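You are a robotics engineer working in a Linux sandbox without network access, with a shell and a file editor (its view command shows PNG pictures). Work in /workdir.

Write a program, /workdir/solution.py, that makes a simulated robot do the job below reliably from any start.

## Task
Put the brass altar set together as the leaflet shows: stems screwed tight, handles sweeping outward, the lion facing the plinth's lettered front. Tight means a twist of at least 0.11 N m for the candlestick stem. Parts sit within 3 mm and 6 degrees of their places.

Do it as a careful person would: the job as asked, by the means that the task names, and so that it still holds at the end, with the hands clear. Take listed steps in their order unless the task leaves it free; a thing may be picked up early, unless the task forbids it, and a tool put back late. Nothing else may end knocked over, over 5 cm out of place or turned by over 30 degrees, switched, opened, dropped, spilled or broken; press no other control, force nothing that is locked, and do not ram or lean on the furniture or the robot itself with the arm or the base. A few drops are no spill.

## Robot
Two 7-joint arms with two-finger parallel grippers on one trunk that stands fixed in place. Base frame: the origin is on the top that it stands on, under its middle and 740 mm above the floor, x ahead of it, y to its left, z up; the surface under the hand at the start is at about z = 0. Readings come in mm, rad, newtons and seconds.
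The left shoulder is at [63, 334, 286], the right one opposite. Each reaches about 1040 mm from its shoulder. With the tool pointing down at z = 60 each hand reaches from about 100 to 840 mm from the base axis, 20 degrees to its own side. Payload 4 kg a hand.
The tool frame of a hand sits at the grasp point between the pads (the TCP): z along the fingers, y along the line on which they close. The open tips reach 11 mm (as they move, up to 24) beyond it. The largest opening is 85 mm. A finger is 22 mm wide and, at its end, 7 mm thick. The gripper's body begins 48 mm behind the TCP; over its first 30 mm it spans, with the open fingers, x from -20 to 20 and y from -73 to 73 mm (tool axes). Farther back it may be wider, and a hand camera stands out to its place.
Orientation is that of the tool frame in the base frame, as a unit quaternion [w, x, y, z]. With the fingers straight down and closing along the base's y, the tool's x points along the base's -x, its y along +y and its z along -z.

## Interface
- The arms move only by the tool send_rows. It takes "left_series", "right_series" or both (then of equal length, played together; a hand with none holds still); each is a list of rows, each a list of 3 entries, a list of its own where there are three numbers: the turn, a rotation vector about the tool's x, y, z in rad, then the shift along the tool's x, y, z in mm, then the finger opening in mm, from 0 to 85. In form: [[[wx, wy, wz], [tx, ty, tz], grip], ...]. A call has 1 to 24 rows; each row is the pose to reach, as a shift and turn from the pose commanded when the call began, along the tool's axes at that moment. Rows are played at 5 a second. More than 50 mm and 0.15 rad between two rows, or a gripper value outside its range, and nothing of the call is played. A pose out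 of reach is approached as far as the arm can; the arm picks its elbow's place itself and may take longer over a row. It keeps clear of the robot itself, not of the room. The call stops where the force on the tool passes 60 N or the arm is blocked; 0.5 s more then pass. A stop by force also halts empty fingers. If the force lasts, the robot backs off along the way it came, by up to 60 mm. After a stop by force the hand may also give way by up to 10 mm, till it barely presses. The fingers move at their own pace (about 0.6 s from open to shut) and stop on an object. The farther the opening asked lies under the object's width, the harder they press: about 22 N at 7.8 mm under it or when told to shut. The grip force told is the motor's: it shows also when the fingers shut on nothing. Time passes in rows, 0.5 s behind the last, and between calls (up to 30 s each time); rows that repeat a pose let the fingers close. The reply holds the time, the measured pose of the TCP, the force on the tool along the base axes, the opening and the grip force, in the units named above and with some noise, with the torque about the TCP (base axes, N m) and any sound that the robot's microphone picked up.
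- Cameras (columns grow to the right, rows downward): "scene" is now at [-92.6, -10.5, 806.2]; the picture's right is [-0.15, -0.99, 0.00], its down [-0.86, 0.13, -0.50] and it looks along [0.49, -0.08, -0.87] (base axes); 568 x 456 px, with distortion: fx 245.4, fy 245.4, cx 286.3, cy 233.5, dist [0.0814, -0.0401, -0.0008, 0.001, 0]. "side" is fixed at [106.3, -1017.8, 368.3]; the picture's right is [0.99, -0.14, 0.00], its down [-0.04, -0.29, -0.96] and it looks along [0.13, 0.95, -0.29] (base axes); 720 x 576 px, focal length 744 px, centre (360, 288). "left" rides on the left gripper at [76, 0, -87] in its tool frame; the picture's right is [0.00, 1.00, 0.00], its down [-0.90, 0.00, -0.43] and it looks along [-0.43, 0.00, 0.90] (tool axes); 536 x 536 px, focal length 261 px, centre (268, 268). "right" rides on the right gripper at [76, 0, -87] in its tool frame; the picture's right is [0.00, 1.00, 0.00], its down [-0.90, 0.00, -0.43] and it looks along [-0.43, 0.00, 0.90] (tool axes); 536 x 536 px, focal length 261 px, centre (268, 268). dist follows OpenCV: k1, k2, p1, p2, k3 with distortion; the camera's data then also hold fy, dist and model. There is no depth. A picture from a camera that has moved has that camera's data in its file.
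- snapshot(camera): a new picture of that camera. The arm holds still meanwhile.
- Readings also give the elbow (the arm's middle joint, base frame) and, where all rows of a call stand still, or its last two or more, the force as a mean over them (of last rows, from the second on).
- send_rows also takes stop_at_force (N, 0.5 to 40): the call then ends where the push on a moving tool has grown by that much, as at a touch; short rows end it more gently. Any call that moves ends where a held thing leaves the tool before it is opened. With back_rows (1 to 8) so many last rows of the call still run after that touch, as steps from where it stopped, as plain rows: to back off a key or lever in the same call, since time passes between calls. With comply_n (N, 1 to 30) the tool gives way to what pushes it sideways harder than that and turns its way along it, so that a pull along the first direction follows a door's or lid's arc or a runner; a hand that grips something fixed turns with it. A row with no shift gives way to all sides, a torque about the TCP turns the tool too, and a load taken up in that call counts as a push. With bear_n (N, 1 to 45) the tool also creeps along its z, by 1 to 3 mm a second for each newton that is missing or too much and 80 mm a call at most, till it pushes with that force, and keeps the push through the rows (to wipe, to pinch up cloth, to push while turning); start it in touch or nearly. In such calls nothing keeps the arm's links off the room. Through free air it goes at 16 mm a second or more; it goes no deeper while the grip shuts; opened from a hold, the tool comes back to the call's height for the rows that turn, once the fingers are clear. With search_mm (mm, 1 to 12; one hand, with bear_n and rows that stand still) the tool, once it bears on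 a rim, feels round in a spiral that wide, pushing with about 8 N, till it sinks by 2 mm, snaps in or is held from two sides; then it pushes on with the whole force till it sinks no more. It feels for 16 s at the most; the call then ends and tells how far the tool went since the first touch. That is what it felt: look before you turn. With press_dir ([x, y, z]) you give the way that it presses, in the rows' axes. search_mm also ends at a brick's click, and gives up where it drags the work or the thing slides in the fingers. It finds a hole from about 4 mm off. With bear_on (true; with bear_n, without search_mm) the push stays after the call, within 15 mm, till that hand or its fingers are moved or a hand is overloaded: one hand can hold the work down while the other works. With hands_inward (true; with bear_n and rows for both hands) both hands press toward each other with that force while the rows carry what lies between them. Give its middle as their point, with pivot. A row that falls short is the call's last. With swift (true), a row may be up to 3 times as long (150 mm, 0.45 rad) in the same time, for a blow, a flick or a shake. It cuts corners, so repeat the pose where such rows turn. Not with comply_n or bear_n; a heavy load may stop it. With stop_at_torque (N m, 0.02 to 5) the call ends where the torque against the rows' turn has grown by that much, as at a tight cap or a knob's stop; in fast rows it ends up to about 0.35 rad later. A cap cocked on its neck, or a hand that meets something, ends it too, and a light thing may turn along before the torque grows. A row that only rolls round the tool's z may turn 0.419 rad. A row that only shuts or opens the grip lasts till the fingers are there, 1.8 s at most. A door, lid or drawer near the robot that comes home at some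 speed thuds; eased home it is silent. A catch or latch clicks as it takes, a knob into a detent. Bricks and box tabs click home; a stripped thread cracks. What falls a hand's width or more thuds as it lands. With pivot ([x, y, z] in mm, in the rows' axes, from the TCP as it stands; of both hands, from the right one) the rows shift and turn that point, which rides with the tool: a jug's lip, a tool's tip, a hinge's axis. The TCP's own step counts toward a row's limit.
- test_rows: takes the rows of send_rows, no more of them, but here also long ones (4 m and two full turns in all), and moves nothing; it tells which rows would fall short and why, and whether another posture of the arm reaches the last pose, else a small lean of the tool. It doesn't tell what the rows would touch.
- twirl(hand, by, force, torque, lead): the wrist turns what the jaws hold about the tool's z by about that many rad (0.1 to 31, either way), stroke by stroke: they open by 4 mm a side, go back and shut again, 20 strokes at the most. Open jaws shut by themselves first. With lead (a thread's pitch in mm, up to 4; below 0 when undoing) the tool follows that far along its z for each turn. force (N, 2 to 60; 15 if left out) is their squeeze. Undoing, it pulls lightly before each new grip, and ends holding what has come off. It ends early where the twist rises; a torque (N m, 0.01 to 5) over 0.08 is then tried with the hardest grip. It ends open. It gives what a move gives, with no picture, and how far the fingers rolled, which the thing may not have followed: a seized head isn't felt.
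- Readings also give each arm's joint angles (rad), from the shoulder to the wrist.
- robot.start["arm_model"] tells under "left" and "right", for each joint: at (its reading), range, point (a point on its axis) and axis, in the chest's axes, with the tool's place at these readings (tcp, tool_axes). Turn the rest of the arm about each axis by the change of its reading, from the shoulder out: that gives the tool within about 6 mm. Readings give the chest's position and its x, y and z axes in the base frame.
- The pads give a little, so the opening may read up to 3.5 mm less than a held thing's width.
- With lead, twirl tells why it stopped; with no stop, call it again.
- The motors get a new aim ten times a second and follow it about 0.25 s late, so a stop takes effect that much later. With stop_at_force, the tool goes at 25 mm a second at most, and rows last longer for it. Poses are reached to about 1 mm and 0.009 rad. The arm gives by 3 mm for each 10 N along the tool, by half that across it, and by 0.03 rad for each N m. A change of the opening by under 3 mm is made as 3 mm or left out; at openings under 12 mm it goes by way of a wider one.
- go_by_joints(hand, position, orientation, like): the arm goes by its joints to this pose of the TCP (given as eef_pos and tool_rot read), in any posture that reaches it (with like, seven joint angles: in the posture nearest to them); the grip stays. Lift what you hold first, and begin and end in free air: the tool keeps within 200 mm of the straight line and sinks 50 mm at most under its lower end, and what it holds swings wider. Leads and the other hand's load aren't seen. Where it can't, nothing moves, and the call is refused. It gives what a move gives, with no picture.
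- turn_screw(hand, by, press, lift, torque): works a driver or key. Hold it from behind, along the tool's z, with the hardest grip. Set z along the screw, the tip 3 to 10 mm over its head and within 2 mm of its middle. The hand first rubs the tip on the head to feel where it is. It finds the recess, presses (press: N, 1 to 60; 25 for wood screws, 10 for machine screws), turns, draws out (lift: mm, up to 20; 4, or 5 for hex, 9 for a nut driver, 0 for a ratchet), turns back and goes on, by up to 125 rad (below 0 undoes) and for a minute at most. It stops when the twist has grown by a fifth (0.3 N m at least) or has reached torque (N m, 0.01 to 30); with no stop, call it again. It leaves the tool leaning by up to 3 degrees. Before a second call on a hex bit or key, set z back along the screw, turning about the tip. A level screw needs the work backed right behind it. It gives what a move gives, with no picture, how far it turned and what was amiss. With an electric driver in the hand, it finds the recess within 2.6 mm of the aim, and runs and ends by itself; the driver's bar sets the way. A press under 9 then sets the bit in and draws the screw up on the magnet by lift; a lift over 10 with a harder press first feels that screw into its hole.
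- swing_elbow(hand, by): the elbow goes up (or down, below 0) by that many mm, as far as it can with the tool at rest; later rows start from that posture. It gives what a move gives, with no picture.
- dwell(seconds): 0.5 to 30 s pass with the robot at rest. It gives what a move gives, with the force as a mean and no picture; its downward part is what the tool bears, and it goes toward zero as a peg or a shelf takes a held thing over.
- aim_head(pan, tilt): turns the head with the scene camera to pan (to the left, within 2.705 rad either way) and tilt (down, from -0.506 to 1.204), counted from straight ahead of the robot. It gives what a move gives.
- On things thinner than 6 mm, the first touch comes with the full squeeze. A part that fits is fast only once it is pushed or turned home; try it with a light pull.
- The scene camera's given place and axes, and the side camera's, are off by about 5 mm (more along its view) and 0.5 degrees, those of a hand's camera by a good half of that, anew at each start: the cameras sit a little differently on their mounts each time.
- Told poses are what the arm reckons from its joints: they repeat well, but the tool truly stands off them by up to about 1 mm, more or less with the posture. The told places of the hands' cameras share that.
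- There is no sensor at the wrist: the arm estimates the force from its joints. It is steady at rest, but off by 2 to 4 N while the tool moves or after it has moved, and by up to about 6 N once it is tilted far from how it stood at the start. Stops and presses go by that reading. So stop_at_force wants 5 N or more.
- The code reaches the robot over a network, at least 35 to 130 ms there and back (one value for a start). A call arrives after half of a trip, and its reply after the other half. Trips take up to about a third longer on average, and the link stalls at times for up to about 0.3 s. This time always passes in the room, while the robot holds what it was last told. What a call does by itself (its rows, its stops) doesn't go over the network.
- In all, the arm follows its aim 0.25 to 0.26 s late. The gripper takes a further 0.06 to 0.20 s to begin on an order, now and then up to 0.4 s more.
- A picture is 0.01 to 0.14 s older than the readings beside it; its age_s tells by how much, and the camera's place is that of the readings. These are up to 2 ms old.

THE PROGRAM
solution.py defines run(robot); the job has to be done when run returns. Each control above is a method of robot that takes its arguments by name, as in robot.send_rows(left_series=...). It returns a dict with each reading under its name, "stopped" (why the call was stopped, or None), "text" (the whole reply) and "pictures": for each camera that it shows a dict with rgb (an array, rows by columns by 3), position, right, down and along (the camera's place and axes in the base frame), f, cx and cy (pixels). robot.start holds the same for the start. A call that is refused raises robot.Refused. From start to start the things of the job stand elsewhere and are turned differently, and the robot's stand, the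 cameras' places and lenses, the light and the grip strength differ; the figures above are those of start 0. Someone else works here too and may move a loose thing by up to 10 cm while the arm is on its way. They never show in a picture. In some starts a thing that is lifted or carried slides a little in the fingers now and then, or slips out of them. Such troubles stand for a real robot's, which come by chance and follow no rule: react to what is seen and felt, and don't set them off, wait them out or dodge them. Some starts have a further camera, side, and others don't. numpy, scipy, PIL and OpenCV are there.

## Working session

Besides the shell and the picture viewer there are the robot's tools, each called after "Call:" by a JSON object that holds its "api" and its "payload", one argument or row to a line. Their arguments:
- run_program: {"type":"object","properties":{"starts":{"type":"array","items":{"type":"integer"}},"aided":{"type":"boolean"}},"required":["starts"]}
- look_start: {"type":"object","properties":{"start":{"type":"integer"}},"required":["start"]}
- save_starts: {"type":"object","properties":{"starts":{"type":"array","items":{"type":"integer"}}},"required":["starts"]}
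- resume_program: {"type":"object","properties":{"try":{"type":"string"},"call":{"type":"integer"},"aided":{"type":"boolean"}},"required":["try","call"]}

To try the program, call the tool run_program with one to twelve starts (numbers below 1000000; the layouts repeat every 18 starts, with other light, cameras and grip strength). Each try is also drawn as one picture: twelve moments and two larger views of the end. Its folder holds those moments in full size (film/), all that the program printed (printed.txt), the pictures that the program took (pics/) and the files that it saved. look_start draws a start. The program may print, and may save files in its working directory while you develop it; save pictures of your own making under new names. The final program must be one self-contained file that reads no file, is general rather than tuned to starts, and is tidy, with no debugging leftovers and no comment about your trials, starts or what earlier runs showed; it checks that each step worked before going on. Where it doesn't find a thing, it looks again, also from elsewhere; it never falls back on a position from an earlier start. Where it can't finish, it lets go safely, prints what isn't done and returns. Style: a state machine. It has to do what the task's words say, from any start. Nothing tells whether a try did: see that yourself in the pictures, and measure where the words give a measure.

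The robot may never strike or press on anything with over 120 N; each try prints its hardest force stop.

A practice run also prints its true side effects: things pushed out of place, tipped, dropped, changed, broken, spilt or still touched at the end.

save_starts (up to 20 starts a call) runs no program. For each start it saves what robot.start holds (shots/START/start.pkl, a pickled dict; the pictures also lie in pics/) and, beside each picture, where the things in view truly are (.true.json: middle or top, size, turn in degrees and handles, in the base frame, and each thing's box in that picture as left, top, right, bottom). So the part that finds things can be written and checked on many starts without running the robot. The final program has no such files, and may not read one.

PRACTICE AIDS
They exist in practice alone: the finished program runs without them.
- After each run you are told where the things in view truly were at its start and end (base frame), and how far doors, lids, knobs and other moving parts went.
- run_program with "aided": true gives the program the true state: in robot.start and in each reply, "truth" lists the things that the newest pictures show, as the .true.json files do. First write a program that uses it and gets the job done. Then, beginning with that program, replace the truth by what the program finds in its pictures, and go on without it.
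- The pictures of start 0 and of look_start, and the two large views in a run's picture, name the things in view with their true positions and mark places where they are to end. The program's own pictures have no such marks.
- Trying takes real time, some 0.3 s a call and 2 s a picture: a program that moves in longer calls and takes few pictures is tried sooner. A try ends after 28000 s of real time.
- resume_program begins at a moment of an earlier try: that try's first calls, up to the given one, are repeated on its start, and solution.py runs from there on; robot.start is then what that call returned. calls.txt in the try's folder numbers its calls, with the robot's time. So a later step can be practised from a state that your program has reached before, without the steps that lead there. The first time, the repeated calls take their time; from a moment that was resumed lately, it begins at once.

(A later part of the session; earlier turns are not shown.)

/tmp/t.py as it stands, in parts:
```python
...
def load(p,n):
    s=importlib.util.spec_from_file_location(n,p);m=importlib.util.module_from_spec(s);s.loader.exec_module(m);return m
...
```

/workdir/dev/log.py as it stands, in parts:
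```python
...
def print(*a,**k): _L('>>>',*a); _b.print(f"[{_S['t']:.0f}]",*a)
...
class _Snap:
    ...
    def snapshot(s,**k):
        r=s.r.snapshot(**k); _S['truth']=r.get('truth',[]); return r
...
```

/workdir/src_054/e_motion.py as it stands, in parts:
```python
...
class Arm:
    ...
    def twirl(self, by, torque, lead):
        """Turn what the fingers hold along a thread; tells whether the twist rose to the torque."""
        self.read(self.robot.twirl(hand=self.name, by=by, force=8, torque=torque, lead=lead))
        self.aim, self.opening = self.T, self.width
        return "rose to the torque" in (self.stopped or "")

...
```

Call:
{"api": "run_program", "payload": {
  "starts": [103,104,105,106,107,108,109,110,111,112,113,114],
  "aided": false
}}

```text
start 103: the program ran to its end; ended at 1319 s after 583 calls; force stops 0; side effects: none; picture: runs/054_start103/film.png
truly, at the start (base frame, mm): altar plinth middle [381.0, 213.0, 31.0], turned -94.0 degrees; brass urn middle [379.0, -72.0, 51.0], turned 96.0 degrees; urn handle middle [248.0, -43.0, 45.0], turned -61.0 degrees; urn handle middle [280.0, -100.0, 45.0], turned -61.0 degrees; lion lid middle [260.0, 58.0, 32.0], turned -68.0 degrees; drip pan middle [134.0, 465.0, 7.0], turned -92.0 degrees; candle socket middle [206.0, 129.0, 16.0], turned 81.0 degrees; drip pan middle [317.0, 570.0, 7.0], turned -45.0 degrees; candle socket middle [339.0, 408.0, 16.0], turned 6.0 degrees; candlestick stem middle [158.0, 305.0, 14.0], turned 94.0 degrees; candlestick stem middle [299.0, -215.0, 45.0], turned -55.0 degrees; handle stand middle [264.0, -72.0, 10.0], turned -61.0 degrees; altar set leaflet middle [589.0, 556.0, 133.0], turned -85.0 degrees; gift box leaflet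 middle [551.0, -180.0, 133.0], turned 90.0 degrees; red gift box right lid wing middle [595.0, 294.0, 2.0], turned to 0.0 degrees (shut 90.0, open 0.0); red gift box right back ear middle [670.0, 307.0, 2.0], turned to 0.0 degrees (shut 90.0, open 0.0)
truly, at the end (base frame, mm): altar plinth middle [381.0, 213.0, 31.0], turned -94.0 degrees; brass urn middle [380.0, 213.0, 65.0], turned -94.0 degrees; urn handle middle [376.0, 158.0, 117.0], turned -94.0 degrees; urn handle middle [384.0, 269.0, 117.0], turned 86.0 degrees; lion lid middle [380.0, 213.0, 140.0], turned -94.0 degrees; drip pan middle [373.0, 103.0, 135.0], turned -4.0 degrees; candle socket middle [373.0, 103.0, 147.0], turned 94.0 degrees; drip pan middle [389.0, 323.0, 135.0], turned -34.0 degrees; candle socket middle [388.0, 323.0, 147.0], turned -72.0 degrees; candlestick stem middle [388.0, 323.0, 97.0], turned 131.0 degrees; candlestick stem middle [373.0, 104.0, 97.0], turned -57.0 degrees; pink banded bamboo tube middle [320.0, -675.0, 9.0], turned -90.0 degrees; red banded bamboo tube middle [335.0, -723.0, 9.0], turned -90.0 degrees; orange banded bamboo tube middle [335.0, -627.0, 9.0], turned -90.0 degrees
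truly, parts that move: red gift box right lid wing turns from 90 (shut) to 0 (open) degrees: 0 at the start, 0 to 0 on the way, 0 at the end; red gift box right back ear turns from 90 (shut) to 0 (open) degrees: 0 at the start, 0 to 0 on the way, 0 at the end; red gift box lid flap turns from 90 (shut) to 0 (open) degrees: -0 at the start, -0 to -0 on the way, -0 at the end; red gift box lid turns from 90 (shut) to 0 (open) degrees: -0 at the start, -0 to -0 on the way, -0 at the end; red gift box left lid wing turns from 90 (shut) to 0 (open) degrees: 0 at the start, 0 to 0 on the way, 0 at the end; red gift box left back ear turns from 90 (shut) to 0 (open) degrees: 0 at the start, 0 to 0 on the way, 0 at the end; red gift box back wall turns from 90 (shut) to 0 (open) degrees: -0 at the start, -0 to -0 on the way, -0 at the end
the altar set is together

start 104: the program ran to its end; ended at 1348 s after 588 calls; force stops 0; side effects: none; picture: runs/054_start104/film.png
truly, at the start (base frame, mm): altar plinth middle [360.0, -150.0, 31.0], turned -90.0 degrees; brass urn middle [375.0, -386.0, 51.0], turned -72.0 degrees; urn handle middle [219.0, -519.0, 45.0], turned -71.0 degrees; urn handle middle [240.0, -580.0, 45.0], turned -71.0 degrees; lion lid middle [206.0, -420.0, 32.0], turned 153.0 degrees; drip pan middle [228.0, -248.0, 7.0], turned 52.0 degrees; candle socket middle [110.0, 169.0, 16.0], turned 154.0 degrees; drip pan middle [174.0, -111.0, 7.0], turned 59.0 degrees; candle socket middle [420.0, 48.0, 16.0], turned 6.0 degrees; candlestick stem middle [254.0, 82.0, 14.0], turned -125.0 degrees; candlestick stem middle [393.0, -523.0, 14.0], turned -89.0 degrees; gift box leaflet middle [551.0, -530.0, 133.0], turned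 90.0 degrees; red gift box right lid wing middle [595.0, -56.0, 2.0], turned to 0.0 degrees (shut 90.0, open 0.0); red gift box lid flap middle [530.0, -150.0, 2.0], turned to -0.0 degrees (shut 90.0, open 0.0); red gift box lid middle [597.0, -150.0, 2.0], turned to -0.0 degrees (shut 90.0, open 0.0); red gift box right back ear middle [670.0, -43.0, 2.0], turned to 0.0 degrees (shut 90.0, open 0.0)
truly, at the end (base frame, mm): altar plinth middle [360.0, -150.0, 31.0], turned -90.0 degrees; brass urn middle [360.0, -150.0, 65.0], turned -90.0 degrees; urn handle middle [360.0, -206.0, 117.0], turned -90.0 degrees; urn handle middle [360.0, -94.0, 117.0], turned 90.0 degrees; lion lid middle [360.0, -151.0, 140.0], turned -90.0 degrees; drip pan middle [360.0, -260.0, 135.0], turned 68.0 degrees; candle socket middle [360.0, -260.0, 147.0], turned 32.0 degrees; drip pan middle [360.0, -40.0, 135.0], turned 75.0 degrees; candle socket middle [360.0, -40.0, 147.0], turned -11.0 degrees; candlestick stem middle [360.0, -260.0, 97.0], turned 61.0 degrees; candlestick stem middle [360.0, -40.0, 97.0], turned -75.0 degrees; handle stand middle [230.0, -550.0, 10.0], turned -71.0 degrees
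truly, parts that move: red gift box right lid wing turns from 90 (shut) to 0 (open) degrees: 0 at the start, 0 to 0 on the way, 0 at the end; red gift box lid flap turns from 90 (shut) to 0 (open) degrees: -0 at the start, -0 to -0 on the way, -0 at the end; red gift box lid turns from 90 (shut) to 0 (open) degrees: -0 at the start, -0 to -0 on the way, -0 at the end; red gift box right back ear turns from 90 (shut) to 0 (open) degrees: 0 at the start, 0 to 0 on the way, 0 at the end; red gift box back wall turns from 90 (shut) to 0 (open) degrees: -0 at the start, -0 to -0 on the way, -0 at the end; red gift box left lid wing turns from 90 (shut) to 0 (open) degrees: 0 at the start, 0 to 0 on the way, 0 at the end; red gift box left back ear turns from 90 (shut) to 0 (open) degrees: 0 at the start, 0 to 0 on the way, 0 at the end
the altar set is together

start 105: the program ran to its end; ended at 1312 s after 590 calls; force stops 0; side effects: none; picture: runs/054_start105/film.png
truly, at the start (base frame, mm): altar plinth middle [360.0, 200.0, 31.0], turned -90.0 degrees; brass urn middle [139.0, 64.0, 51.0], turned 61.0 degrees; urn handle middle [298.0, -75.0, 45.0], turned -105.0 degrees; urn handle middle [281.0, -137.0, 45.0], turned -105.0 degrees; lion lid middle [465.0, 169.0, 32.0], turned -149.0 degrees; drip pan middle [395.0, 665.0, 7.0], turned 130.0 degrees; candle socket middle [250.0, 130.0, 16.0], turned -5.0 degrees; drip pan middle [240.0, 467.0, 7.0], turned 138.0 degrees; candle socket middle [216.0, 263.0, 16.0], turned -13.0 degrees; candlestick stem middle [400.0, 446.0, 45.0], turned -103.0 degrees; candlestick stem middle [414.0, -45.0, 45.0], turned -73.0 degrees; altar set leaflet middle [564.0, 567.0, 133.0], turned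 -89.0 degrees; handle stand middle [290.0, -107.0, 10.0], turned -105.0 degrees; gift box leaflet middle [551.0, -180.0, 133.0], turned 90.0 degrees; baked mooncake middle [750.0, 435.0, 16.0], turned 90.0 degrees; red gift box right lid wing middle [595.0, 294.0, 2.0], turned to 0.0 degrees (shut 90.0, open 0.0)
truly, at the end (base frame, mm): altar plinth middle [360.0, 200.0, 31.0], turned -90.0 degrees; brass urn middle [360.0, 200.0, 65.0], turned -90.0 degrees; urn handle middle [360.0, 256.0, 117.0], turned 90.0 degrees; urn handle middle [360.0, 144.0, 117.0], turned -89.0 degrees; lion lid middle [360.0, 200.0, 140.0], turned -86.0 degrees; drip pan middle [360.0, 90.0, 135.0], turned 24.0 degrees; candle socket middle [360.0, 310.0, 147.0], turned -157.0 degrees; drip pan middle [360.0, 309.0, 135.0], turned 63.0 degrees; candle socket middle [360.0, 89.0, 147.0], turned 2.0 degrees; candlestick stem middle [360.0, 310.0, 97.0], turned -118.0 degrees; candlestick stem middle [360.0, 90.0, 97.0], turned -148.0 degrees; pink banded bamboo tube middle [320.0, -675.0, 9.0], turned -90.0 degrees; red banded bamboo tube middle [335.0, -723.0, 9.0], turned -90.0 degrees; orange banded bamboo tube middle [335.0, -627.0, 9.0], turned -90.0 degrees
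truly, parts that move: red gift box right lid wing turns from 90 (shut) to 0 (open) degrees: 0 at the start, 0 to 0 on the way, 0 at the end; red gift box left lid wing turns from 90 (shut) to 0 (open) degrees: 0 at the start, 0 to 0 on the way, 0 at the end; red gift box lid flap turns from 90 (shut) to 0 (open) degrees: -0 at the start, -0 to -0 on the way, -0 at the end; red gift box right back ear turns from 90 (shut) to 0 (open) degrees: 0 at the start, 0 to 0 on the way, 0 at the end; red gift box lid turns from 90 (shut) to 0 (open) degrees: -0 at the start, -0 to -0 on the way, -0 at the end; red gift box back wall turns from 90 (shut) to 0 (open) degrees: -0 at the start, -0 to -0 on the way, -0 at the end; red gift box left back ear turns from 90 (shut) to 0 (open) degrees: 0 at the start, 0 to 0 on the way, 0 at the end
grasp: the handle has slipped
approach: the pan is not where it was
the altar set is together

start 106: the program ran to its end; ended at 1242 s after 546 calls; force stops 0; side effects: none; picture: runs/054_start106/film.png
truly, at the start (base frame, mm): altar plinth middle [292.0, 59.0, 31.0], turned -89.0 degrees; brass urn middle [108.0, -140.0, 51.0], turned 108.0 degrees; urn handle middle [330.0, -182.0, 45.0], turned -107.0 degrees; urn handle middle [311.0, -244.0, 45.0], turned -107.0 degrees; lion lid middle [222.0, -413.0, 32.0], turned -94.0 degrees; drip pan middle [410.0, 87.0, 7.0], turned -10.0 degrees; candle socket middle [37.0, 221.0, 16.0], turned -119.0 degrees; drip pan middle [296.0, 422.0, 7.0], turned 110.0 degrees; candle socket middle [304.0, 343.0, 16.0], turned 130.0 degrees; candlestick stem middle [164.0, 262.0, 14.0], turned -100.0 degrees; candlestick stem middle [292.0, -346.0, 45.0], turned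 -113.0 degrees; gift box leaflet middle [501.0, -330.0, 133.0], turned 90.0 degrees; red gift box lid middle [547.0, 50.0, 2.0], turned to -0.0 degrees (shut 90.0, open 0.0); red gift box right lid wing middle [545.0, 144.0, 2.0], turned to 0.0 degrees (shut 90.0, open 0.0); red gift box lid flap middle [480.0, 50.0, 2.0], turned to -0.0 degrees (shut 90.0, open 0.0); red gift box back wall middle [619.0, 50.0, 2.0], turned to -0.0 degrees (shut 90.0, open 0.0)
truly, at the end (base frame, mm): altar plinth middle [292.0, 59.0, 31.0], turned -89.0 degrees; brass urn middle [292.0, 60.0, 65.0], turned -90.0 degrees; urn handle middle [293.0, 4.0, 117.0], turned -90.0 degrees; urn handle middle [292.0, 116.0, 117.0], turned 90.0 degrees; lion lid middle [292.0, 60.0, 140.0], turned -89.0 degrees; drip pan middle [294.0, -50.0, 135.0], turned -40.0 degrees; candle socket middle [293.0, -50.0, 147.0], turned -133.0 degrees; drip pan middle [292.0, 170.0, 135.0], turned -79.0 degrees; candle socket middle [291.0, 170.0, 147.0], turned -23.0 degrees; candlestick stem middle [291.0, 169.0, 97.0], turned 106.0 degrees; candlestick stem middle [294.0, -51.0, 97.0], turned -105.0 degrees; teal banded bamboo tube middle [285.0, -729.0, 9.0], turned -90.0 degrees; orange banded bamboo tube middle [285.0, -777.0, 9.0], turned -90.0 degrees; pink banded bamboo tube middle [270.0, -825.0, 9.0], turned -90.0 degrees
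truly, parts that move: red gift box lid turns from 90 (shut) to 0 (open) degrees: -0 at the start, -0 to -0 on the way, -0 at the end; red gift box right lid wing turns from 90 (shut) to 0 (open) degrees: 0 at the start, 0 to 0 on the way, 0 at the end; red gift box lid flap turns from 90 (shut) to 0 (open) degrees: -0 at the start, -0 to -0 on the way, -0 at the end; red gift box back wall turns from 90 (shut) to 0 (open) degrees: -0 at the start, -0 to -0 on the way, -0 at the end; red gift box left lid wing turns from 90 (shut) to 0 (open) degrees: 0 at the start, 0 to 0 on the way, 0 at the end; red gift box right back ear turns from 90 (shut) to 0 (open) degrees: 0 at the start, 0 to 0 on the way, 0 at the end; red gift box left back ear turns from 90 (shut) to 0 (open) degrees: 0 at the start, 0 to 0 on the way, 0 at the end
the altar set is together

start 107: the program ran to its end; ended at 1217 s after 556 calls; force stops 0; side effects: none; picture: runs/054_start107/film.png
truly, at the start (base frame, mm): altar plinth middle [360.0, 200.0, 31.0], turned -90.0 degrees; brass urn middle [373.0, -35.0, 51.0], turned -73.0 degrees; urn handle middle [206.0, -65.0, 45.0], turned -89.0 degrees; urn handle middle [207.0, -130.0, 45.0], turned -89.0 degrees; lion lid middle [234.0, 66.0, 32.0], turned -58.0 degrees; drip pan middle [209.0, 327.0, 7.0], turned 74.0 degrees; candle socket middle [183.0, 434.0, 16.0], turned 121.0 degrees; drip pan middle [358.0, 565.0, 7.0], turned 84.0 degrees; candle socket middle [215.0, 524.0, 16.0], turned 126.0 degrees; candlestick stem middle [326.0, 426.0, 14.0], turned -5.0 degrees; candlestick stem middle [347.0, -170.0, 45.0], turned -101.0 degrees; altar set leaflet middle [560.0, 573.0, 133.0], turned -94.0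 degrees; handle stand middle [206.0, -98.0, 10.0], turned -89.0 degrees; gift box leaflet middle [551.0, -180.0, 133.0], turned 90.0 degrees; red gift box lid flap middle [530.0, 200.0, 2.0], turned to -0.0 degrees (shut 90.0, open 0.0); red gift box left lid wing middle [595.0, 105.0, 2.0], turned to 0.0 degrees (shut 90.0, open 0.0)
truly, at the end (base frame, mm): altar plinth middle [360.0, 200.0, 31.0], turned -90.0 degrees; brass urn middle [360.0, 199.0, 65.0], turned -90.0 degrees; urn handle middle [360.0, 143.0, 117.0], turned -90.0 degrees; urn handle middle [360.0, 255.0, 117.0], turned 90.0 degrees; lion lid middle [360.0, 199.0, 140.0], turned -90.0 degrees; drip pan middle [360.0, 89.0, 135.0], turned 59.0 degrees; candle socket middle [360.0, 89.0, 147.0], turned 113.0 degrees; drip pan middle [361.0, 310.0, 135.0], turned -20.0 degrees; candle socket middle [361.0, 310.0, 147.0], turned 91.0 degrees; candlestick stem middle [360.0, 310.0, 97.0], turned 75.0 degrees; candlestick stem middle [360.0, 90.0, 97.0], turned 19.0 degrees; pink banded bamboo tube middle [320.0, -675.0, 9.0], turned -90.0 degrees; red banded bamboo tube middle [335.0, -723.0, 9.0], turned -90.0 degrees; orange banded bamboo tube middle [335.0, -627.0, 9.0], turned -90.0 degrees
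truly, parts that move: red gift box lid flap turns from 90 (shut) to 0 (open) degrees: -0 at the start, -0 to -0 on the way, -0 at the end; red gift box left lid wing turns from 90 (shut) to 0 (open) degrees: 0 at the start, 0 to 0 on the way, 0 at the end; red gift box right lid wing turns from 90 (shut) to 0 (open) degrees: 0 at the start, 0 to 0 on the way, 0 at the end; red gift box right back ear turns from 90 (shut) to 0 (open) degrees: 0 at the start, 0 to 0 on the way, 0 at the end; red gift box lid turns from 90 (shut) to 0 (open) degrees: -0 at the start, -0 to -0 on the way, -0 at the end; red gift box left back ear turns from 90 (shut) to 0 (open) degrees: 0 at the start, 0 to 0 on the way, 0 at the end; red gift box back wall turns from 90 (shut) to 0 (open) degrees: -0 at the start, -0 to -0 on the way, -0 at the end
the altar set is together

start 108: the program ran to its end; ended at 1456 s after 697 calls; force stops 0; side effects: none; picture: runs/054_start108/film.png
truly, at the start (base frame, mm): altar plinth middle [359.0, -72.0, 31.0], turned -99.0 degrees; brass urn middle [384.0, -323.0, 51.0], turned 82.0 degrees; urn handle middle [201.0, -356.0, 45.0], turned -85.0 degrees; urn handle middle [207.0, -421.0, 45.0], turned -85.0 degrees; lion lid middle [251.0, -515.0, 32.0], turned -164.0 degrees; drip pan middle [114.0, 21.0, 7.0], turned -19.0 degrees; candle socket middle [213.0, 2.0, 16.0], turned -122.0 degrees; drip pan middle [281.0, 387.0, 7.0], turned -90.0 degrees; candle socket middle [218.0, 107.0, 16.0], turned -123.0 degrees; candlestick stem middle [333.0, 225.0, 14.0], turned -103.0 degrees; candlestick stem middle [275.0, -390.0, 45.0], turned -127.0 degrees; gift box leaflet middle [551.0, -430.0, 133.0], turned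 90.0 degrees; red gift box lid flap middle [530.0, -50.0, 2.0], turned to -0.0 degrees (shut 90.0, open 0.0); red gift box lid middle [597.0, -50.0, 2.0], turned to -0.0 degrees (shut 90.0, open 0.0); red gift box left lid wing middle [595.0, -145.0, 2.0], turned to 0.0 degrees (shut 90.0, open 0.0); red gift box back wall middle [669.0, -50.0, 2.0], turned to -0.0 degrees (shut 90.0, open 0.0)
truly, at the end (base frame, mm): altar plinth middle [359.0, -72.0, 31.0], turned -99.0 degrees; brass urn middle [359.0, -72.0, 65.0], turned -99.0 degrees; urn handle middle [368.0, -17.0, 117.0], turned 81.0 degrees; urn handle middle [350.0, -128.0, 117.0], turned -99.0 degrees; lion lid middle [359.0, -73.0, 140.0], turned -99.0 degrees; drip pan middle [342.0, -180.0, 135.0], turned -88.0 degrees; candle socket middle [376.0, 37.0, 147.0], turned -76.0 degrees; drip pan middle [376.0, 37.0, 135.0], turned 81.0 degrees; candle socket middle [342.0, -180.0, 147.0], turned 149.0 degrees; candlestick stem middle [377.0, 37.0, 97.0], turned -130.0 degrees; candlestick stem middle [342.0, -181.0, 97.0], turned -120.0 degrees
truly, parts that move: red gift box lid flap turns from 90 (shut) to 0 (open) degrees: -0 at the start, -0 to -0 on the way, -0 at the end; red gift box lid turns from 90 (shut) to 0 (open) degrees: -0 at the start, -0 to -0 on the way, -0 at the end; red gift box left lid wing turns from 90 (shut) to 0 (open) degrees: 0 at the start, 0 to 0 on the way, 0 at the end; red gift box back wall turns from 90 (shut) to 0 (open) degrees: -0 at the start, -0 to -0 on the way, -0 at the end; red gift box right lid wing turns from 90 (shut) to 0 (open) degrees: 0 at the start, 0 to 0 on the way, 0 at the end; red gift box left back ear turns from 90 (shut) to 0 (open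) degrees: 0 at the start, 0 to 0 on the way, 0 at the end; red gift box right back ear turns from 90 (shut) to 0 (open) degrees: 0 at the start, 0 to 0 on the way, 0 at the end
the lid seems to be out of place
the lid is in its seat, but not home
carry: the right hand was stopped: stopped in row 1 (right hand): the held thing left the tool; the commanded pose is now the measured one
the altar set is together

start 109: the program ran to its end; ended at 1219 s after 553 calls; force stops 0; side effects: none; picture: runs/054_start109/film.png
truly, at the start (base frame, mm): altar plinth middle [368.0, 109.0, 31.0], turned -90.0 degrees; brass urn middle [369.0, -136.0, 51.0], turned -72.0 degrees; urn handle middle [300.0, -263.0, 45.0], turned -73.0 degrees; urn handle middle [319.0, -325.0, 45.0], turned -73.0 degrees; lion lid middle [263.0, -57.0, 32.0], turned -178.0 degrees; drip pan middle [201.0, 64.0, 7.0], turned 33.0 degrees; candle socket middle [267.0, 236.0, 16.0], turned 77.0 degrees; drip pan middle [273.0, 592.0, 7.0], turned -147.0 degrees; candle socket middle [272.0, 326.0, 16.0], turned -45.0 degrees; candlestick stem middle [274.0, 402.0, 14.0], turned -27.0 degrees; candlestick stem middle [386.0, -275.0, 45.0], turned -67.0 degrees; gift box leaflet middle [551.0, -280.0, 133.0], turned 90.0 degrees; handle stand middle [310.0, -294.0, 10.0], turned -73.0 degrees; red gift box lid flap middle [530.0, 100.0, 2.0], turned to -0.0 degrees (shut 90.0, open 0.0); red gift box right lid wing middle [595.0, 194.0, 2.0], turned to 0.0 degrees (shut 90.0, open 0.0); red gift box lid middle [597.0, 100.0, 2.0], turned to -0.0 degrees (shut 90.0, open 0.0)
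truly, at the end (base frame, mm): altar plinth middle [368.0, 110.0, 31.0], turned -90.0 degrees; brass urn middle [367.0, 110.0, 65.0], turned -90.0 degrees; urn handle middle [367.0, 166.0, 117.0], turned 90.0 degrees; urn handle middle [367.0, 54.0, 117.0], turned -90.0 degrees; lion lid middle [367.0, 109.0, 140.0], turned -88.0 degrees; drip pan middle [367.0, -1.0, 135.0], turned 16.0 degrees; candle socket middle [367.0, -1.0, 147.0], turned 119.0 degrees; drip pan middle [367.0, 220.0, 135.0], turned 105.0 degrees; candle socket middle [368.0, 219.0, 147.0], turned -23.0 degrees; candlestick stem middle [368.0, 220.0, 97.0], turned 2.0 degrees; candlestick stem middle [368.0, 0.0, 97.0], turned -21.0 degrees; pink banded bamboo tube middle [320.0, -775.0, 9.0], turned -90.0 degrees; teal banded bamboo tube middle [335.0, -679.0, 9.0], turned -90.0 degrees; orange banded bamboo tube middle [335.0, -727.0, 9.0], turned -90.0 degrees
truly, parts that move: red gift box lid flap turns from 90 (shut) to 0 (open) degrees: -0 at the start, -0 to -0 on the way, -0 at the end; red gift box right lid wing turns from 90 (shut) to 0 (open) degrees: 0 at the start, 0 to 0 on the way, 0 at the end; red gift box lid turns from 90 (shut) to 0 (open) degrees: -0 at the start, -0 to -0 on the way, -0 at the end; red gift box left lid wing turns from 90 (shut) to 0 (open) degrees: 0 at the start, 0 to 0 on the way, 0 at the end; red gift box right back ear turns from 90 (shut) to 0 (open) degrees: 0 at the start, 0 to 0 on the way, 0 at the end; red gift box back wall turns from 90 (shut) to 0 (open) degrees: -0 at the start, -0 to -0 on the way, -0 at the end; red gift box left back ear turns from 90 (shut) to 0 (open) degrees: 0 at the start, 0 to 0 on the way, 0 at the end
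the altar set is together

start 110: the program ran to its end; ended at 1163 s after 506 calls; force stops 0; side effects: none; picture: runs/054_start110/film.png
truly, at the start (base frame, mm): altar plinth middle [373.0, 111.0, 31.0], turned 96.0 degrees; brass urn middle [379.0, -145.0, 51.0], turned -70.0 degrees; urn handle middle [251.0, -94.0, 45.0], turned -76.0 degrees; urn handle middle [267.0, -157.0, 45.0], turned -76.0 degrees; lion lid middle [195.0, 60.0, 32.0], turned -110.0 degrees; drip pan middle [422.0, 388.0, 7.0], turned -176.0 degrees; candle socket middle [342.0, 302.0, 16.0], turned 22.0 degrees; drip pan middle [243.0, 541.0, 7.0], turned 173.0 degrees; candle socket middle [287.0, 463.0, 16.0], turned 166.0 degrees; candlestick stem middle [197.0, 287.0, 45.0], turned -74.0 degrees; candlestick stem middle [347.0, -264.0, 45.0], turned -72.0 degrees; altar set leaflet middle [576.0, 464.0, 133.0], turned -89.0 degrees; handle stand middle [259.0, -126.0, 10.0], turned -76.0 degrees; gift box leaflet middle [551.0, -280.0, 133.0], turned 90.0 degrees; red gift box lid flap middle [530.0, 100.0, 2.0], turned to -0.0 degrees (shut 90.0, open 0.0); red gift box left lid wing middle [595.0, 6.0, 2.0], turned to 0.0 degrees (shut 90.0, open 0.0)
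truly, at the end (base frame, mm): altar plinth middle [373.0, 111.0, 31.0], turned 96.0 degrees; brass urn middle [374.0, 111.0, 65.0], turned 96.0 degrees; urn handle middle [379.0, 55.0, 117.0], turned -84.0 degrees; urn handle middle [368.0, 166.0, 117.0], turned 95.0 degrees; lion lid middle [373.0, 110.0, 140.0], turned 94.0 degrees; drip pan middle [385.0, 2.0, 135.0], turned 114.0 degrees; candle socket middle [362.0, 221.0, 147.0], turned -140.0 degrees; drip pan middle [363.0, 220.0, 135.0], turned 118.0 degrees; candle socket middle [385.0, 2.0, 147.0], turned 30.0 degrees; candlestick stem middle [362.0, 220.0, 97.0], turned -21.0 degrees; candlestick stem middle [384.0, 1.0, 97.0], turned -109.0 degrees; pink banded bamboo tube middle [320.0, -775.0, 9.0], turned -90.0 degrees; teal banded bamboo tube middle [335.0, -679.0, 9.0], turned -90.0 degrees; orange banded bamboo tube middle [335.0, -727.0, 9.0], turned -90.0 degrees
truly, parts that move: red gift box lid flap turns from 90 (shut) to 0 (open) degrees: -0 at the start, -0 to -0 on the way, -0 at the end; red gift box left lid wing turns from 90 (shut) to 0 (open) degrees: 0 at the start, 0 to 0 on the way, 0 at the end; red gift box right lid wing turns from 90 (shut) to 0 (open) degrees: 0 at the start, 0 to 0 on the way, 0 at the end; red gift box lid turns from 90 (shut) to 0 (open) degrees: -0 at the start, -0 to -0 on the way, -0 at the end; red gift box left back ear turns from 90 (shut) to 0 (open) degrees: 0 at the start, 0 to 0 on the way, 0 at the end; red gift box right back ear turns from 90 (shut) to 0 (open) degrees: 0 at the start, 0 to 0 on the way, 0 at the end; red gift box back wall turns from 90 (shut) to 0 (open) degrees: -0 at the start, -0 to -0 on the way, -0 at the end
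the altar set is together

start 111: the program ran to its end; ended at 1361 s after 600 calls; force stops 0; side effects: none; picture: runs/054_start111/film.png
truly, at the start (base frame, mm): altar plinth middle [310.0, -50.0, 31.0], turned -90.0 degrees; brass urn middle [325.0, -300.0, 51.0], turned -70.0 degrees; urn handle middle [199.0, -373.0, 45.0], turned -84.0 degrees; urn handle middle [206.0, -438.0, 45.0], turned -84.0 degrees; lion lid middle [188.0, -173.0, 32.0], turned -25.0 degrees; drip pan middle [342.0, 191.0, 7.0], turned -105.0 degrees; candle socket middle [194.0, -99.0, 16.0], turned -128.0 degrees; drip pan middle [192.0, 161.0, 7.0], turned 99.0 degrees; candle socket middle [231.0, 375.0, 16.0], turned 111.0 degrees; candlestick stem middle [108.0, 202.0, 14.0], turned 123.0 degrees; candlestick stem middle [316.0, -410.0, 45.0], turned -79.0 degrees; gift box leaflet middle [501.0, -430.0, 133.0], turned 90.0 degrees; red gift box right lid wing middle [545.0, 44.0, 2.0], turned to 0.0 degrees (shut 90.0, open 0.0); red gift box right back ear middle [620.0, 57.0, 2.0], turned to 0.0 degrees (shut 90.0, open 0.0); red gift box lid middle [547.0, -50.0, 2.0], turned to -0.0 degrees (shut 90.0, open 0.0); red gift box lid flap middle [480.0, -50.0, 2.0], turned to -0.0 degrees (shut 90.0, open 0.0)
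truly, at the end (base frame, mm): altar plinth middle [310.0, -50.0, 31.0], turned -90.0 degrees; brass urn middle [309.0, -50.0, 65.0], turned -90.0 degrees; urn handle middle [310.0, 6.0, 117.0], turned 89.0 degrees; urn handle middle [309.0, -106.0, 117.0], turned -90.0 degrees; lion lid middle [309.0, -50.0, 140.0], turned -90.0 degrees; drip pan middle [310.0, 59.0, 135.0], turned -105.0 degrees; candle socket middle [310.0, 60.0, 147.0], turned -144.0 degrees; drip pan middle [309.0, -160.0, 135.0], turned 83.0 degrees; candle socket middle [310.0, -160.0, 147.0], turned 33.0 degrees; candlestick stem middle [310.0, 60.0, 97.0], turned -175.0 degrees; candlestick stem middle [309.0, -160.0, 97.0], turned -4.0 degrees; teal banded bamboo tube middle [285.0, -829.0, 9.0], turned -90.0 degrees
truly, parts that move: red gift box right lid wing turns from 90 (shut) to 0 (open) degrees: 0 at the start, 0 to 0 on the way, 0 at the end; red gift box right back ear turns from 90 (shut) to 0 (open) degrees: 0 at the start, 0 to 0 on the way, 0 at the end; red gift box lid turns from 90 (shut) to 0 (open) degrees: -0 at the start, -0 to -0 on the way, -0 at the end; red gift box lid flap turns from 90 (shut) to 0 (open) degrees: -0 at the start, -0 to -0 on the way, -0 at the end; red gift box back wall turns from 90 (shut) to 0 (open) degrees: -0 at the start, -0 to -0 on the way, -0 at the end; red gift box left lid wing turns from 90 (shut) to 0 (open) degrees: 0 at the start, 0 to 0 on the way, 0 at the end; red gift box left back ear turns from 90 (shut) to 0 (open) degrees: 0 at the start, 0 to 0 on the way, 0 at the end
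the altar set is together

start 112: the program ran to its end; ended at 1192 s after 539 calls; force stops 0; side effects: none; picture: runs/054_start112/film.png
truly, at the start (base frame, mm): altar plinth middle [349.0, -58.0, 31.0], turned -96.0 degrees; brass urn middle [185.0, -140.0, 51.0], turned -180.0 degrees; urn handle middle [260.0, -339.0, 45.0], turned -110.0 degrees; urn handle middle [238.0, -400.0, 45.0], turned -110.0 degrees; lion lid middle [296.0, -512.0, 32.0], turned 37.0 degrees; drip pan middle [390.0, 183.0, 7.0], turned -68.0 degrees; candle socket middle [482.0, 61.0, 16.0], turned 22.0 degrees; drip pan middle [135.0, 22.0, 7.0], turned 81.0 degrees; candle socket middle [327.0, 216.0, 16.0], turned 178.0 degrees; candlestick stem middle [203.0, 124.0, 14.0], turned 55.0 degrees; candlestick stem middle [355.0, -316.0, 45.0], turned -58.0 degrees; gift box leaflet middle [551.0, -430.0, 133.0], turned 90.0 degrees; red gift box right lid wing middle [595.0, 44.0, 2.0], turned to 0.0 degrees (shut 90.0, open 0.0); red gift box lid flap middle [530.0, -50.0, 2.0], turned to -0.0 degrees (shut 90.0, open 0.0); red gift box lid middle [597.0, -50.0, 2.0], turned to -0.0 degrees (shut 90.0, open 0.0); red gift box right back ear middle [670.0, 57.0, 2.0], turned to 0.0 degrees (shut 90.0, open 0.0)
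truly, at the end (base frame, mm): altar plinth middle [349.0, -58.0, 31.0], turned -96.0 degrees; brass urn middle [349.0, -58.0, 65.0], turned -96.0 degrees; urn handle middle [354.0, -2.0, 117.0], turned 84.0 degrees; urn handle middle [344.0, -113.0, 117.0], turned -96.0 degrees; lion lid middle [349.0, -58.0, 140.0], turned -95.0 degrees; drip pan middle [360.0, 52.0, 135.0], turned -105.0 degrees; candle socket middle [360.0, 52.0, 147.0], turned 48.0 degrees; drip pan middle [338.0, -167.0, 135.0], turned 75.0 degrees; candle socket middle [338.0, -168.0, 147.0], turned 107.0 degrees; candlestick stem middle [360.0, 52.0, 97.0], turned 27.0 degrees; candlestick stem middle [338.0, -167.0, 97.0], turned 29.0 degrees
truly, parts that move: red gift box right lid wing turns from 90 (shut) to 0 (open) degrees: 0 at the start, 0 to 0 on the way, 0 at the end; red gift box lid flap turns from 90 (shut) to 0 (open) degrees: -0 at the start, -0 to -0 on the way, -0 at the end; red gift box lid turns from 90 (shut) to 0 (open) degrees: -0 at the start, -0 to -0 on the way, -0 at the end; red gift box right back ear turns from 90 (shut) to 0 (open) degrees: 0 at the start, 0 to 0 on the way, 0 at the end; red gift box left lid wing turns from 90 (shut) to 0 (open) degrees: 0 at the start, 0 to 0 on the way, 0 at the end; red gift box back wall turns from 90 (shut) to 0 (open) degrees: -0 at the start, -0 to -0 on the way, -0 at the end; red gift box left back ear turns from 90 (shut) to 0 (open) degrees: 0 at the start, 0 to 0 on the way, 0 at the end
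the altar set is together

start 113: the program ran to its end; ended at 1268 s after 581 calls; force stops 0; side effects: none; picture: runs/054_start113/film.png
truly, at the start (base frame, mm): altar plinth middle [368.0, -60.0, 31.0], turned -90.0 degrees; brass urn middle [370.0, -311.0, 51.0], turned -70.0 degrees; urn handle middle [226.0, -347.0, 45.0], turned -90.0 degrees; urn handle middle [226.0, -412.0, 45.0], turned -90.0 degrees; lion lid middle [135.0, -60.0, 32.0], turned 94.0 degrees; drip pan middle [318.0, 151.0, 7.0], turned 16.0 degrees; candle socket middle [266.0, -7.0, 16.0], turned 108.0 degrees; drip pan middle [168.0, 19.0, 7.0], turned -160.0 degrees; candle socket middle [140.0, 276.0, 16.0], turned -62.0 degrees; candlestick stem middle [353.0, 228.0, 14.0], turned -176.0 degrees; candlestick stem middle [363.0, -427.0, 45.0], turned -104.0 degrees; gift box leaflet middle [551.0, -430.0, 133.0], turned 90.0 degrees; red gift box right lid wing middle [595.0, 44.0, 2.0], turned to 0.0 degrees (shut 90.0, open 0.0); red gift box lid flap middle [530.0, -50.0, 2.0], turned to -0.0 degrees (shut 90.0, open 0.0); red gift box right back ear middle [670.0, 57.0, 2.0], turned to 0.0 degrees (shut 90.0, open 0.0); altar set leaflet middle [585.0, 317.0, 133.0], turned -92.0 degrees
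truly, at the end (base frame, mm): altar plinth middle [368.0, -60.0, 31.0], turned -90.0 degrees; brass urn middle [368.0, -60.0, 65.0], turned -91.0 degrees; urn handle middle [368.0, -4.0, 117.0], turned 90.0 degrees; urn handle middle [367.0, -116.0, 117.0], turned -91.0 degrees; lion lid middle [367.0, -60.0, 140.0], turned -90.0 degrees; drip pan middle [368.0, 50.0, 135.0], turned 15.0 degrees; candle socket middle [369.0, 50.0, 147.0], turned -158.0 degrees; drip pan middle [367.0, -170.0, 135.0], turned -174.0 degrees; candle socket middle [368.0, -170.0, 147.0], turned 114.0 degrees; candlestick stem middle [369.0, 50.0, 97.0], turned -108.0 degrees; candlestick stem middle [368.0, -170.0, 97.0], turned -120.0 degrees
truly, parts that move: red gift box right lid wing turns from 90 (shut) to 0 (open) degrees: 0 at the start, 0 to 0 on the way, 0 at the end; red gift box lid flap turns from 90 (shut) to 0 (open) degrees: -0 at the start, -0 to -0 on the way, -0 at the end; red gift box right back ear turns from 90 (shut) to 0 (open) degrees: 0 at the start, 0 to 0 on the way, 0 at the end; red gift box lid turns from 90 (shut) to 0 (open) degrees: -0 at the start, -0 to -0 on the way, -0 at the end; red gift box left lid wing turns from 90 (shut) to 0 (open) degrees: 0 at the start, 0 to 0 on the way, 0 at the end; red gift box back wall turns from 90 (shut) to 0 (open) degrees: -0 at the start, -0 to -0 on the way, -0 at the end; red gift box left back ear turns from 90 (shut) to 0 (open) degrees: 0 at the start, 0 to 0 on the way, 0 at the end
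the altar set is together

start 114: the program ran to its end; ended at 1378 s after 618 calls; force stops 0; side effects: none; picture: runs/054_start114/film.png
truly, at the start (base frame, mm): altar plinth middle [319.0, -10.0, 31.0], turned 6.0 degrees; brass urn middle [320.0, -200.0, 51.0], turned -81.0 degrees; urn handle middle [164.0, -335.0, 45.0], turned -85.0 degrees; urn handle middle [169.0, -400.0, 45.0], turned -85.0 degrees; lion lid middle [267.0, -509.0, 32.0], turned -46.0 degrees; drip pan middle [314.0, 152.0, 7.0], turned -13.0 degrees; candle socket middle [288.0, 352.0, 16.0], turned 71.0 degrees; drip pan middle [178.0, 159.0, 7.0], turned -35.0 degrees; candle socket middle [438.0, 127.0, 16.0], turned -75.0 degrees; candlestick stem middle [351.0, 270.0, 14.0], turned -115.0 degrees; candlestick stem middle [319.0, -367.0, 14.0], turned -128.0 degrees; gift box leaflet middle [551.0, -380.0, 133.0], turned 90.0 degrees; red gift box lid flap middle [530.0, 0.0, 2.0], turned to -0.0 degrees (shut 90.0, open 0.0); red gift box lid middle [597.0, 0.0, 2.0], turned to -0.0 degrees (shut 90.0, open 0.0); red gift box right lid wing middle [595.0, 94.0, 2.0], turned to 0.0 degrees (shut 90.0, open 0.0); red gift box left lid wing middle [595.0, -94.0, 2.0], turned to 0.0 degrees (shut 90.0, open 0.0)
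truly, at the end (base frame, mm): altar plinth middle [319.0, -10.0, 31.0], turned 6.0 degrees; brass urn middle [319.0, -10.0, 65.0], turned 6.0 degrees; urn handle middle [264.0, -16.0, 117.0], turned -174.0 degrees; urn handle middle [375.0, -4.0, 117.0], turned 6.0 degrees; lion lid middle [320.0, -10.0, 140.0], turned 6.0 degrees; drip pan middle [210.0, -22.0, 135.0], turned -39.0 degrees; candle socket middle [210.0, -21.0, 147.0], turned -123.0 degrees; drip pan middle [429.0, 2.0, 135.0], turned -72.0 degrees; candle socket middle [428.0, 2.0, 147.0], turned -129.0 degrees; candlestick stem middle [210.0, -22.0, 97.0], turned -8.0 degrees; candlestick stem middle [428.0, 2.0, 97.0], turned 82.0 degrees
truly, parts that move: red gift box lid flap turns from 90 (shut) to 0 (open) degrees: -0 at the start, -0 to -0 on the way, -0 at the end; red gift box lid turns from 90 (shut) to 0 (open) degrees: -0 at the start, -0 to -0 on the way, -0 at the end; red gift box right lid wing turns from 90 (shut) to 0 (open) degrees: 0 at the start, 0 to 0 on the way, 0 at the end; red gift box left lid wing turns from 90 (shut) to 0 (open) degrees: 0 at the start, 0 to 0 on the way, 0 at the end; red gift box back wall turns from 90 (shut) to 0 (open) degrees: -0 at the start, -0 to -0 on the way, -0 at the end; red gift box left back ear turns from 90 (shut) to 0 (open) degrees: 0 at the start, 0 to 0 on the way, 0 at the end; red gift box right back ear turns from 90 (shut) to 0 (open) degrees: 0 at the start, 0 to 0 on the way, 0 at the end
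the altar set is together
```

```bash
cd /workdir; grep -H twirl runs/054_start{105,108,113}/calls.txt; python3 - <<'EOF'
import glob,json,cv2,numpy as np
pl={103:(381,213,-94),104:(360,-150,-90),105:(360,200,-90),106:(292,59,-89),107:(360,200,-90),108:(359,-72,-99),109:(368,110,-90),110:(373,111,96),111:(310,-50,-90),112:(349,-58,-96),113:(368,-60,-90),114:(319,-10,6)}
tiles=[]
for s,(x,y,a) in pl.items():
    fs=sorted(glob.glob(f'runs/054_start{s}/pics/*.png'),key=lambda f:int(f.split('/')[-1].split('_')[0]))
    fs=[f for f in fs if 'left' in f or 'right' in f][-3:]
    front=np.array([np.sin(np.radians(a)),-np.cos(np.radians(a))])
    js=[(json.load(open(f[:-4]+'.json')),f) for f in fs]
    j,f=max(js,key=lambda e:(np.array(e[0]['position'][:2])-(x,y))@front)
    im=cv2.imread(f); d=np.array([x,y,80])-np.array(j['position'])
    u,v=268+261*d@j['right']/(d@j['along']),268+261*d@j['down']/(d@j['along'])
    im=cv2.getRectSubPix(im,(400,300),(float(u),float(v)))[::-1,::-1].copy()
    cv2.putText(im,str(s),(5,20),0,0.7,(0,0,255),2); tiles.append(im)
cv2.imwrite('v/ends054.png',np.vstack([np.hstack(tiles[i:i+4]) for i in range(0,12,4)]))
EOF
```

```text
runs/054_start105/calls.txt:312 648.5 s twirl
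runs/054_start105/calls.txt:313 697.8 s twirl
runs/054_start105/calls.txt:314 708.9 s twirl
runs/054_start105/calls.txt:347 833.0 s twirl
runs/054_start105/calls.txt:348 881.2 s twirl
runs/054_start105/calls.txt:349 892.0 s twirl
runs/054_start108/calls.txt:274 530.4 s twirl
runs/054_start108/calls.txt:275 581.1 s twirl
runs/054_start108/calls.txt:276 592.2 s twirl
runs/054_start108/calls.txt:395 886.8 s twirl
runs/054_start108/calls.txt:396 946.9 s twirl
runs/054_start108/calls.txt:397 958.1 s twirl
runs/054_start113/calls.txt:281 552.9 s twirl
runs/054_start113/calls.txt:282 604.9 s twirl
runs/054_start113/calls.txt:283 625.0 s twirl
runs/054_start113/calls.txt:382 857.7 s twirl
runs/054_start113/calls.txt:383 907.7 s twirl
runs/054_start113/calls.txt:384 918.8 s twirl
```

View /workdir/v/ends054.png

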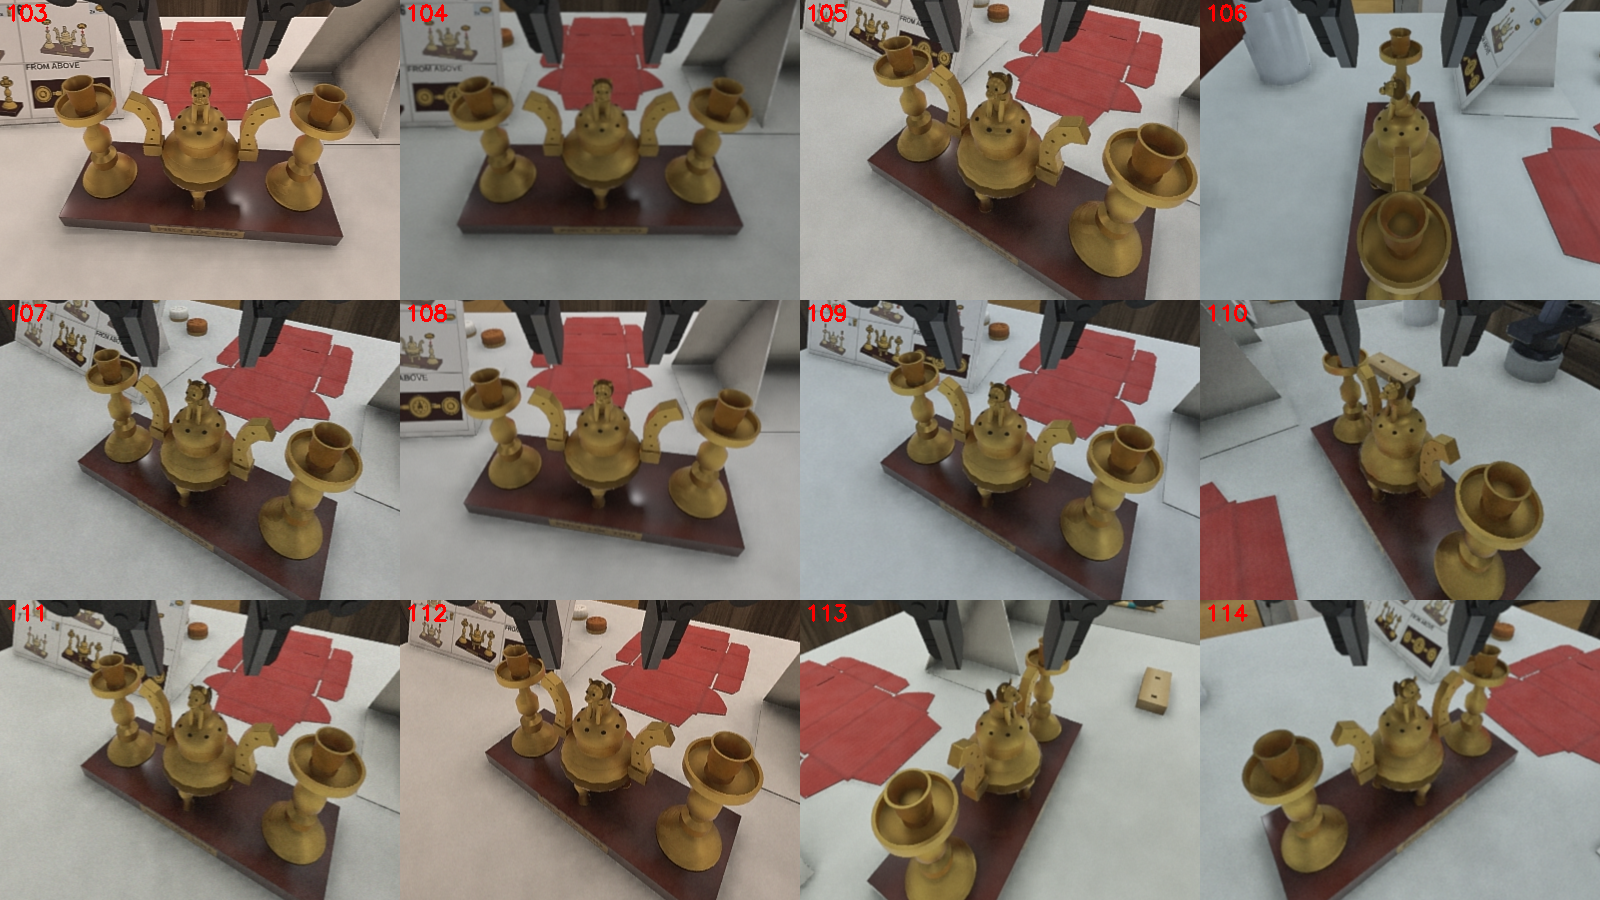

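```bash
cd /workdir && cp solution.py /workdir/src_054/solution_054.txt && cat > solution.py <<'EOF'
def run(robot):
    s = robot.start
    h = min(("left", "right"), key=lambda h: s[f"{h}_eef_pos"][2])
    def stem():
        t = robot.snapshot(camera=h)["truth"]
        t = t["things"] if isinstance(t, dict) and "things" in t else t
        t = list(t.values()) if isinstance(t, dict) else t
        return [(x["centre"], x["yaw"]) for x in t if "stem" in x["name"]]
    print(s["fingers rolled"], s["strokes"], s["stopped"], stem())
    for by, tq in ((1, 0.26), (1, 0.33)):
        r = robot.twirl(hand=h, by=by, force=8, torque=tq, lead=1)
        print(tq, r["fingers rolled"], r["strokes"], r["stopped"], stem())
EOF
```

```text
(no output)
```

Call:
{"api": "resume_program", "payload": {
  "try": "054_start113",
  "call": 283,
  "aided": true
}}

```text
start 113: the program ran to its end; ended at 651 s after 5 calls; force stops 0; side effects: none; picture: runs/055_start113/film.png
truly, at the start (base frame, mm): altar plinth middle [368.0, -60.0, 31.0], turned -90.0 degrees; brass urn middle [370.0, -311.0, 51.0], turned -70.0 degrees; urn handle middle [226.0, -347.0, 45.0], turned -90.0 degrees; urn handle middle [226.0, -412.0, 45.0], turned -90.0 degrees; lion lid middle [135.0, -60.0, 32.0], turned 94.0 degrees; drip pan middle [318.0, 151.0, 7.0], turned 16.0 degrees; candle socket middle [266.0, -7.0, 16.0], turned 108.0 degrees; drip pan middle [168.0, 19.0, 7.0], turned -160.0 degrees; candle socket middle [140.0, 276.0, 16.0], turned -62.0 degrees; candlestick stem middle [353.0, 228.0, 14.0], turned -176.0 degrees; candlestick stem middle [363.0, -427.0, 45.0], turned -104.0 degrees; gift box leaflet middle [551.0, -430.0, 133.0], turned 90.0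 degrees; red gift box right lid wing middle [595.0, 44.0, 2.0], turned to 0.0 degrees (shut 90.0, open 0.0); red gift box lid flap middle [530.0, -50.0, 2.0], turned to -0.0 degrees (shut 90.0, open 0.0); red gift box right back ear middle [670.0, 57.0, 2.0], turned to 0.0 degrees (shut 90.0, open 0.0); altar set leaflet middle [585.0, 317.0, 133.0], turned -92.0 degrees
truly, at the end (base frame, mm): altar plinth middle [368.0, -60.0, 31.0], turned -90.0 degrees; brass urn middle [368.0, -60.0, 65.0], turned -91.0 degrees; urn handle middle [368.0, -4.0, 117.0], turned 90.0 degrees; urn handle middle [367.0, -116.0, 117.0], turned -91.0 degrees; lion lid middle [367.0, -60.0, 140.0], turned -90.0 degrees; drip pan middle [318.0, 151.0, 7.0], turned 16.0 degrees; candle socket middle [266.0, -7.0, 16.0], turned 108.0 degrees; drip pan middle [168.0, 19.0, 7.0], turned -160.0 degrees; candle socket middle [140.0, 276.0, 16.0], turned -62.0 degrees; candlestick stem middle [353.0, 228.0, 14.0], turned -176.0 degrees; candlestick stem middle [368.0, -170.0, 97.0], turned -120.0 degrees; red gift box lid flap middle [530.0, -50.0, 2.0], turned to -0.0 degrees (shut 90.0, open 0.0); red gift box left lid wing middle [595.0, -145.0, 2.0], turned to 0.0 degrees (shut 90.0, open 0.0); handle stand middle [226.0, -380.0, 10.0], turned -90.0 degrees; red gift box lid middle [597.0, -50.0, 2.0], turned to -0.0 degrees (shut 90.0, open 0.0); gift box leaflet middle [551.0, -430.0, 133.0], turned 90.0 degrees
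truly, parts that move: red gift box right lid wing turns from 90 (shut) to 0 (open) degrees: 0 at the start, 0 to 0 on the way, 0 at the end; red gift box lid flap turns from 90 (shut) to 0 (open) degrees: -0 at the start, -0 to -0 on the way, -0 at the end; red gift box right back ear turns from 90 (shut) to 0 (open) degrees: 0 at the start, 0 to 0 on the way, 0 at the end; red gift box lid turns from 90 (shut) to 0 (open) degrees: -0 at the start, -0 to -0 on the way, -0 at the end; red gift box left lid wing turns from 90 (shut) to 0 (open) degrees: 0 at the start, 0 to 0 on the way, 0 at the end; red gift box back wall turns from 90 (shut) to 0 (open) degrees: -0 at the start, -0 to -0 on the way, -0 at the end; red gift box left back ear turns from 90 (shut) to 0 (open) degrees: 0 at the start, 0 to 0 on the way, 0 at the end
0.628 2 the twist at the wrist rose to the torque asked for [([353.0, 228.0, 14.0], -176.0), ([368.0, -170.0, 97.0], -120.0)]
0.26 0.489 2 the twist at the wrist rose to the torque asked for [([353.0, 228.0, 14.0], -176.0), ([368.0, -170.0, 97.0], -120.0)]
0.33 0.995 1 None [([353.0, 228.0, 14.0], -176.0), ([368.0, -170.0, 97.0], -120.0)]
```

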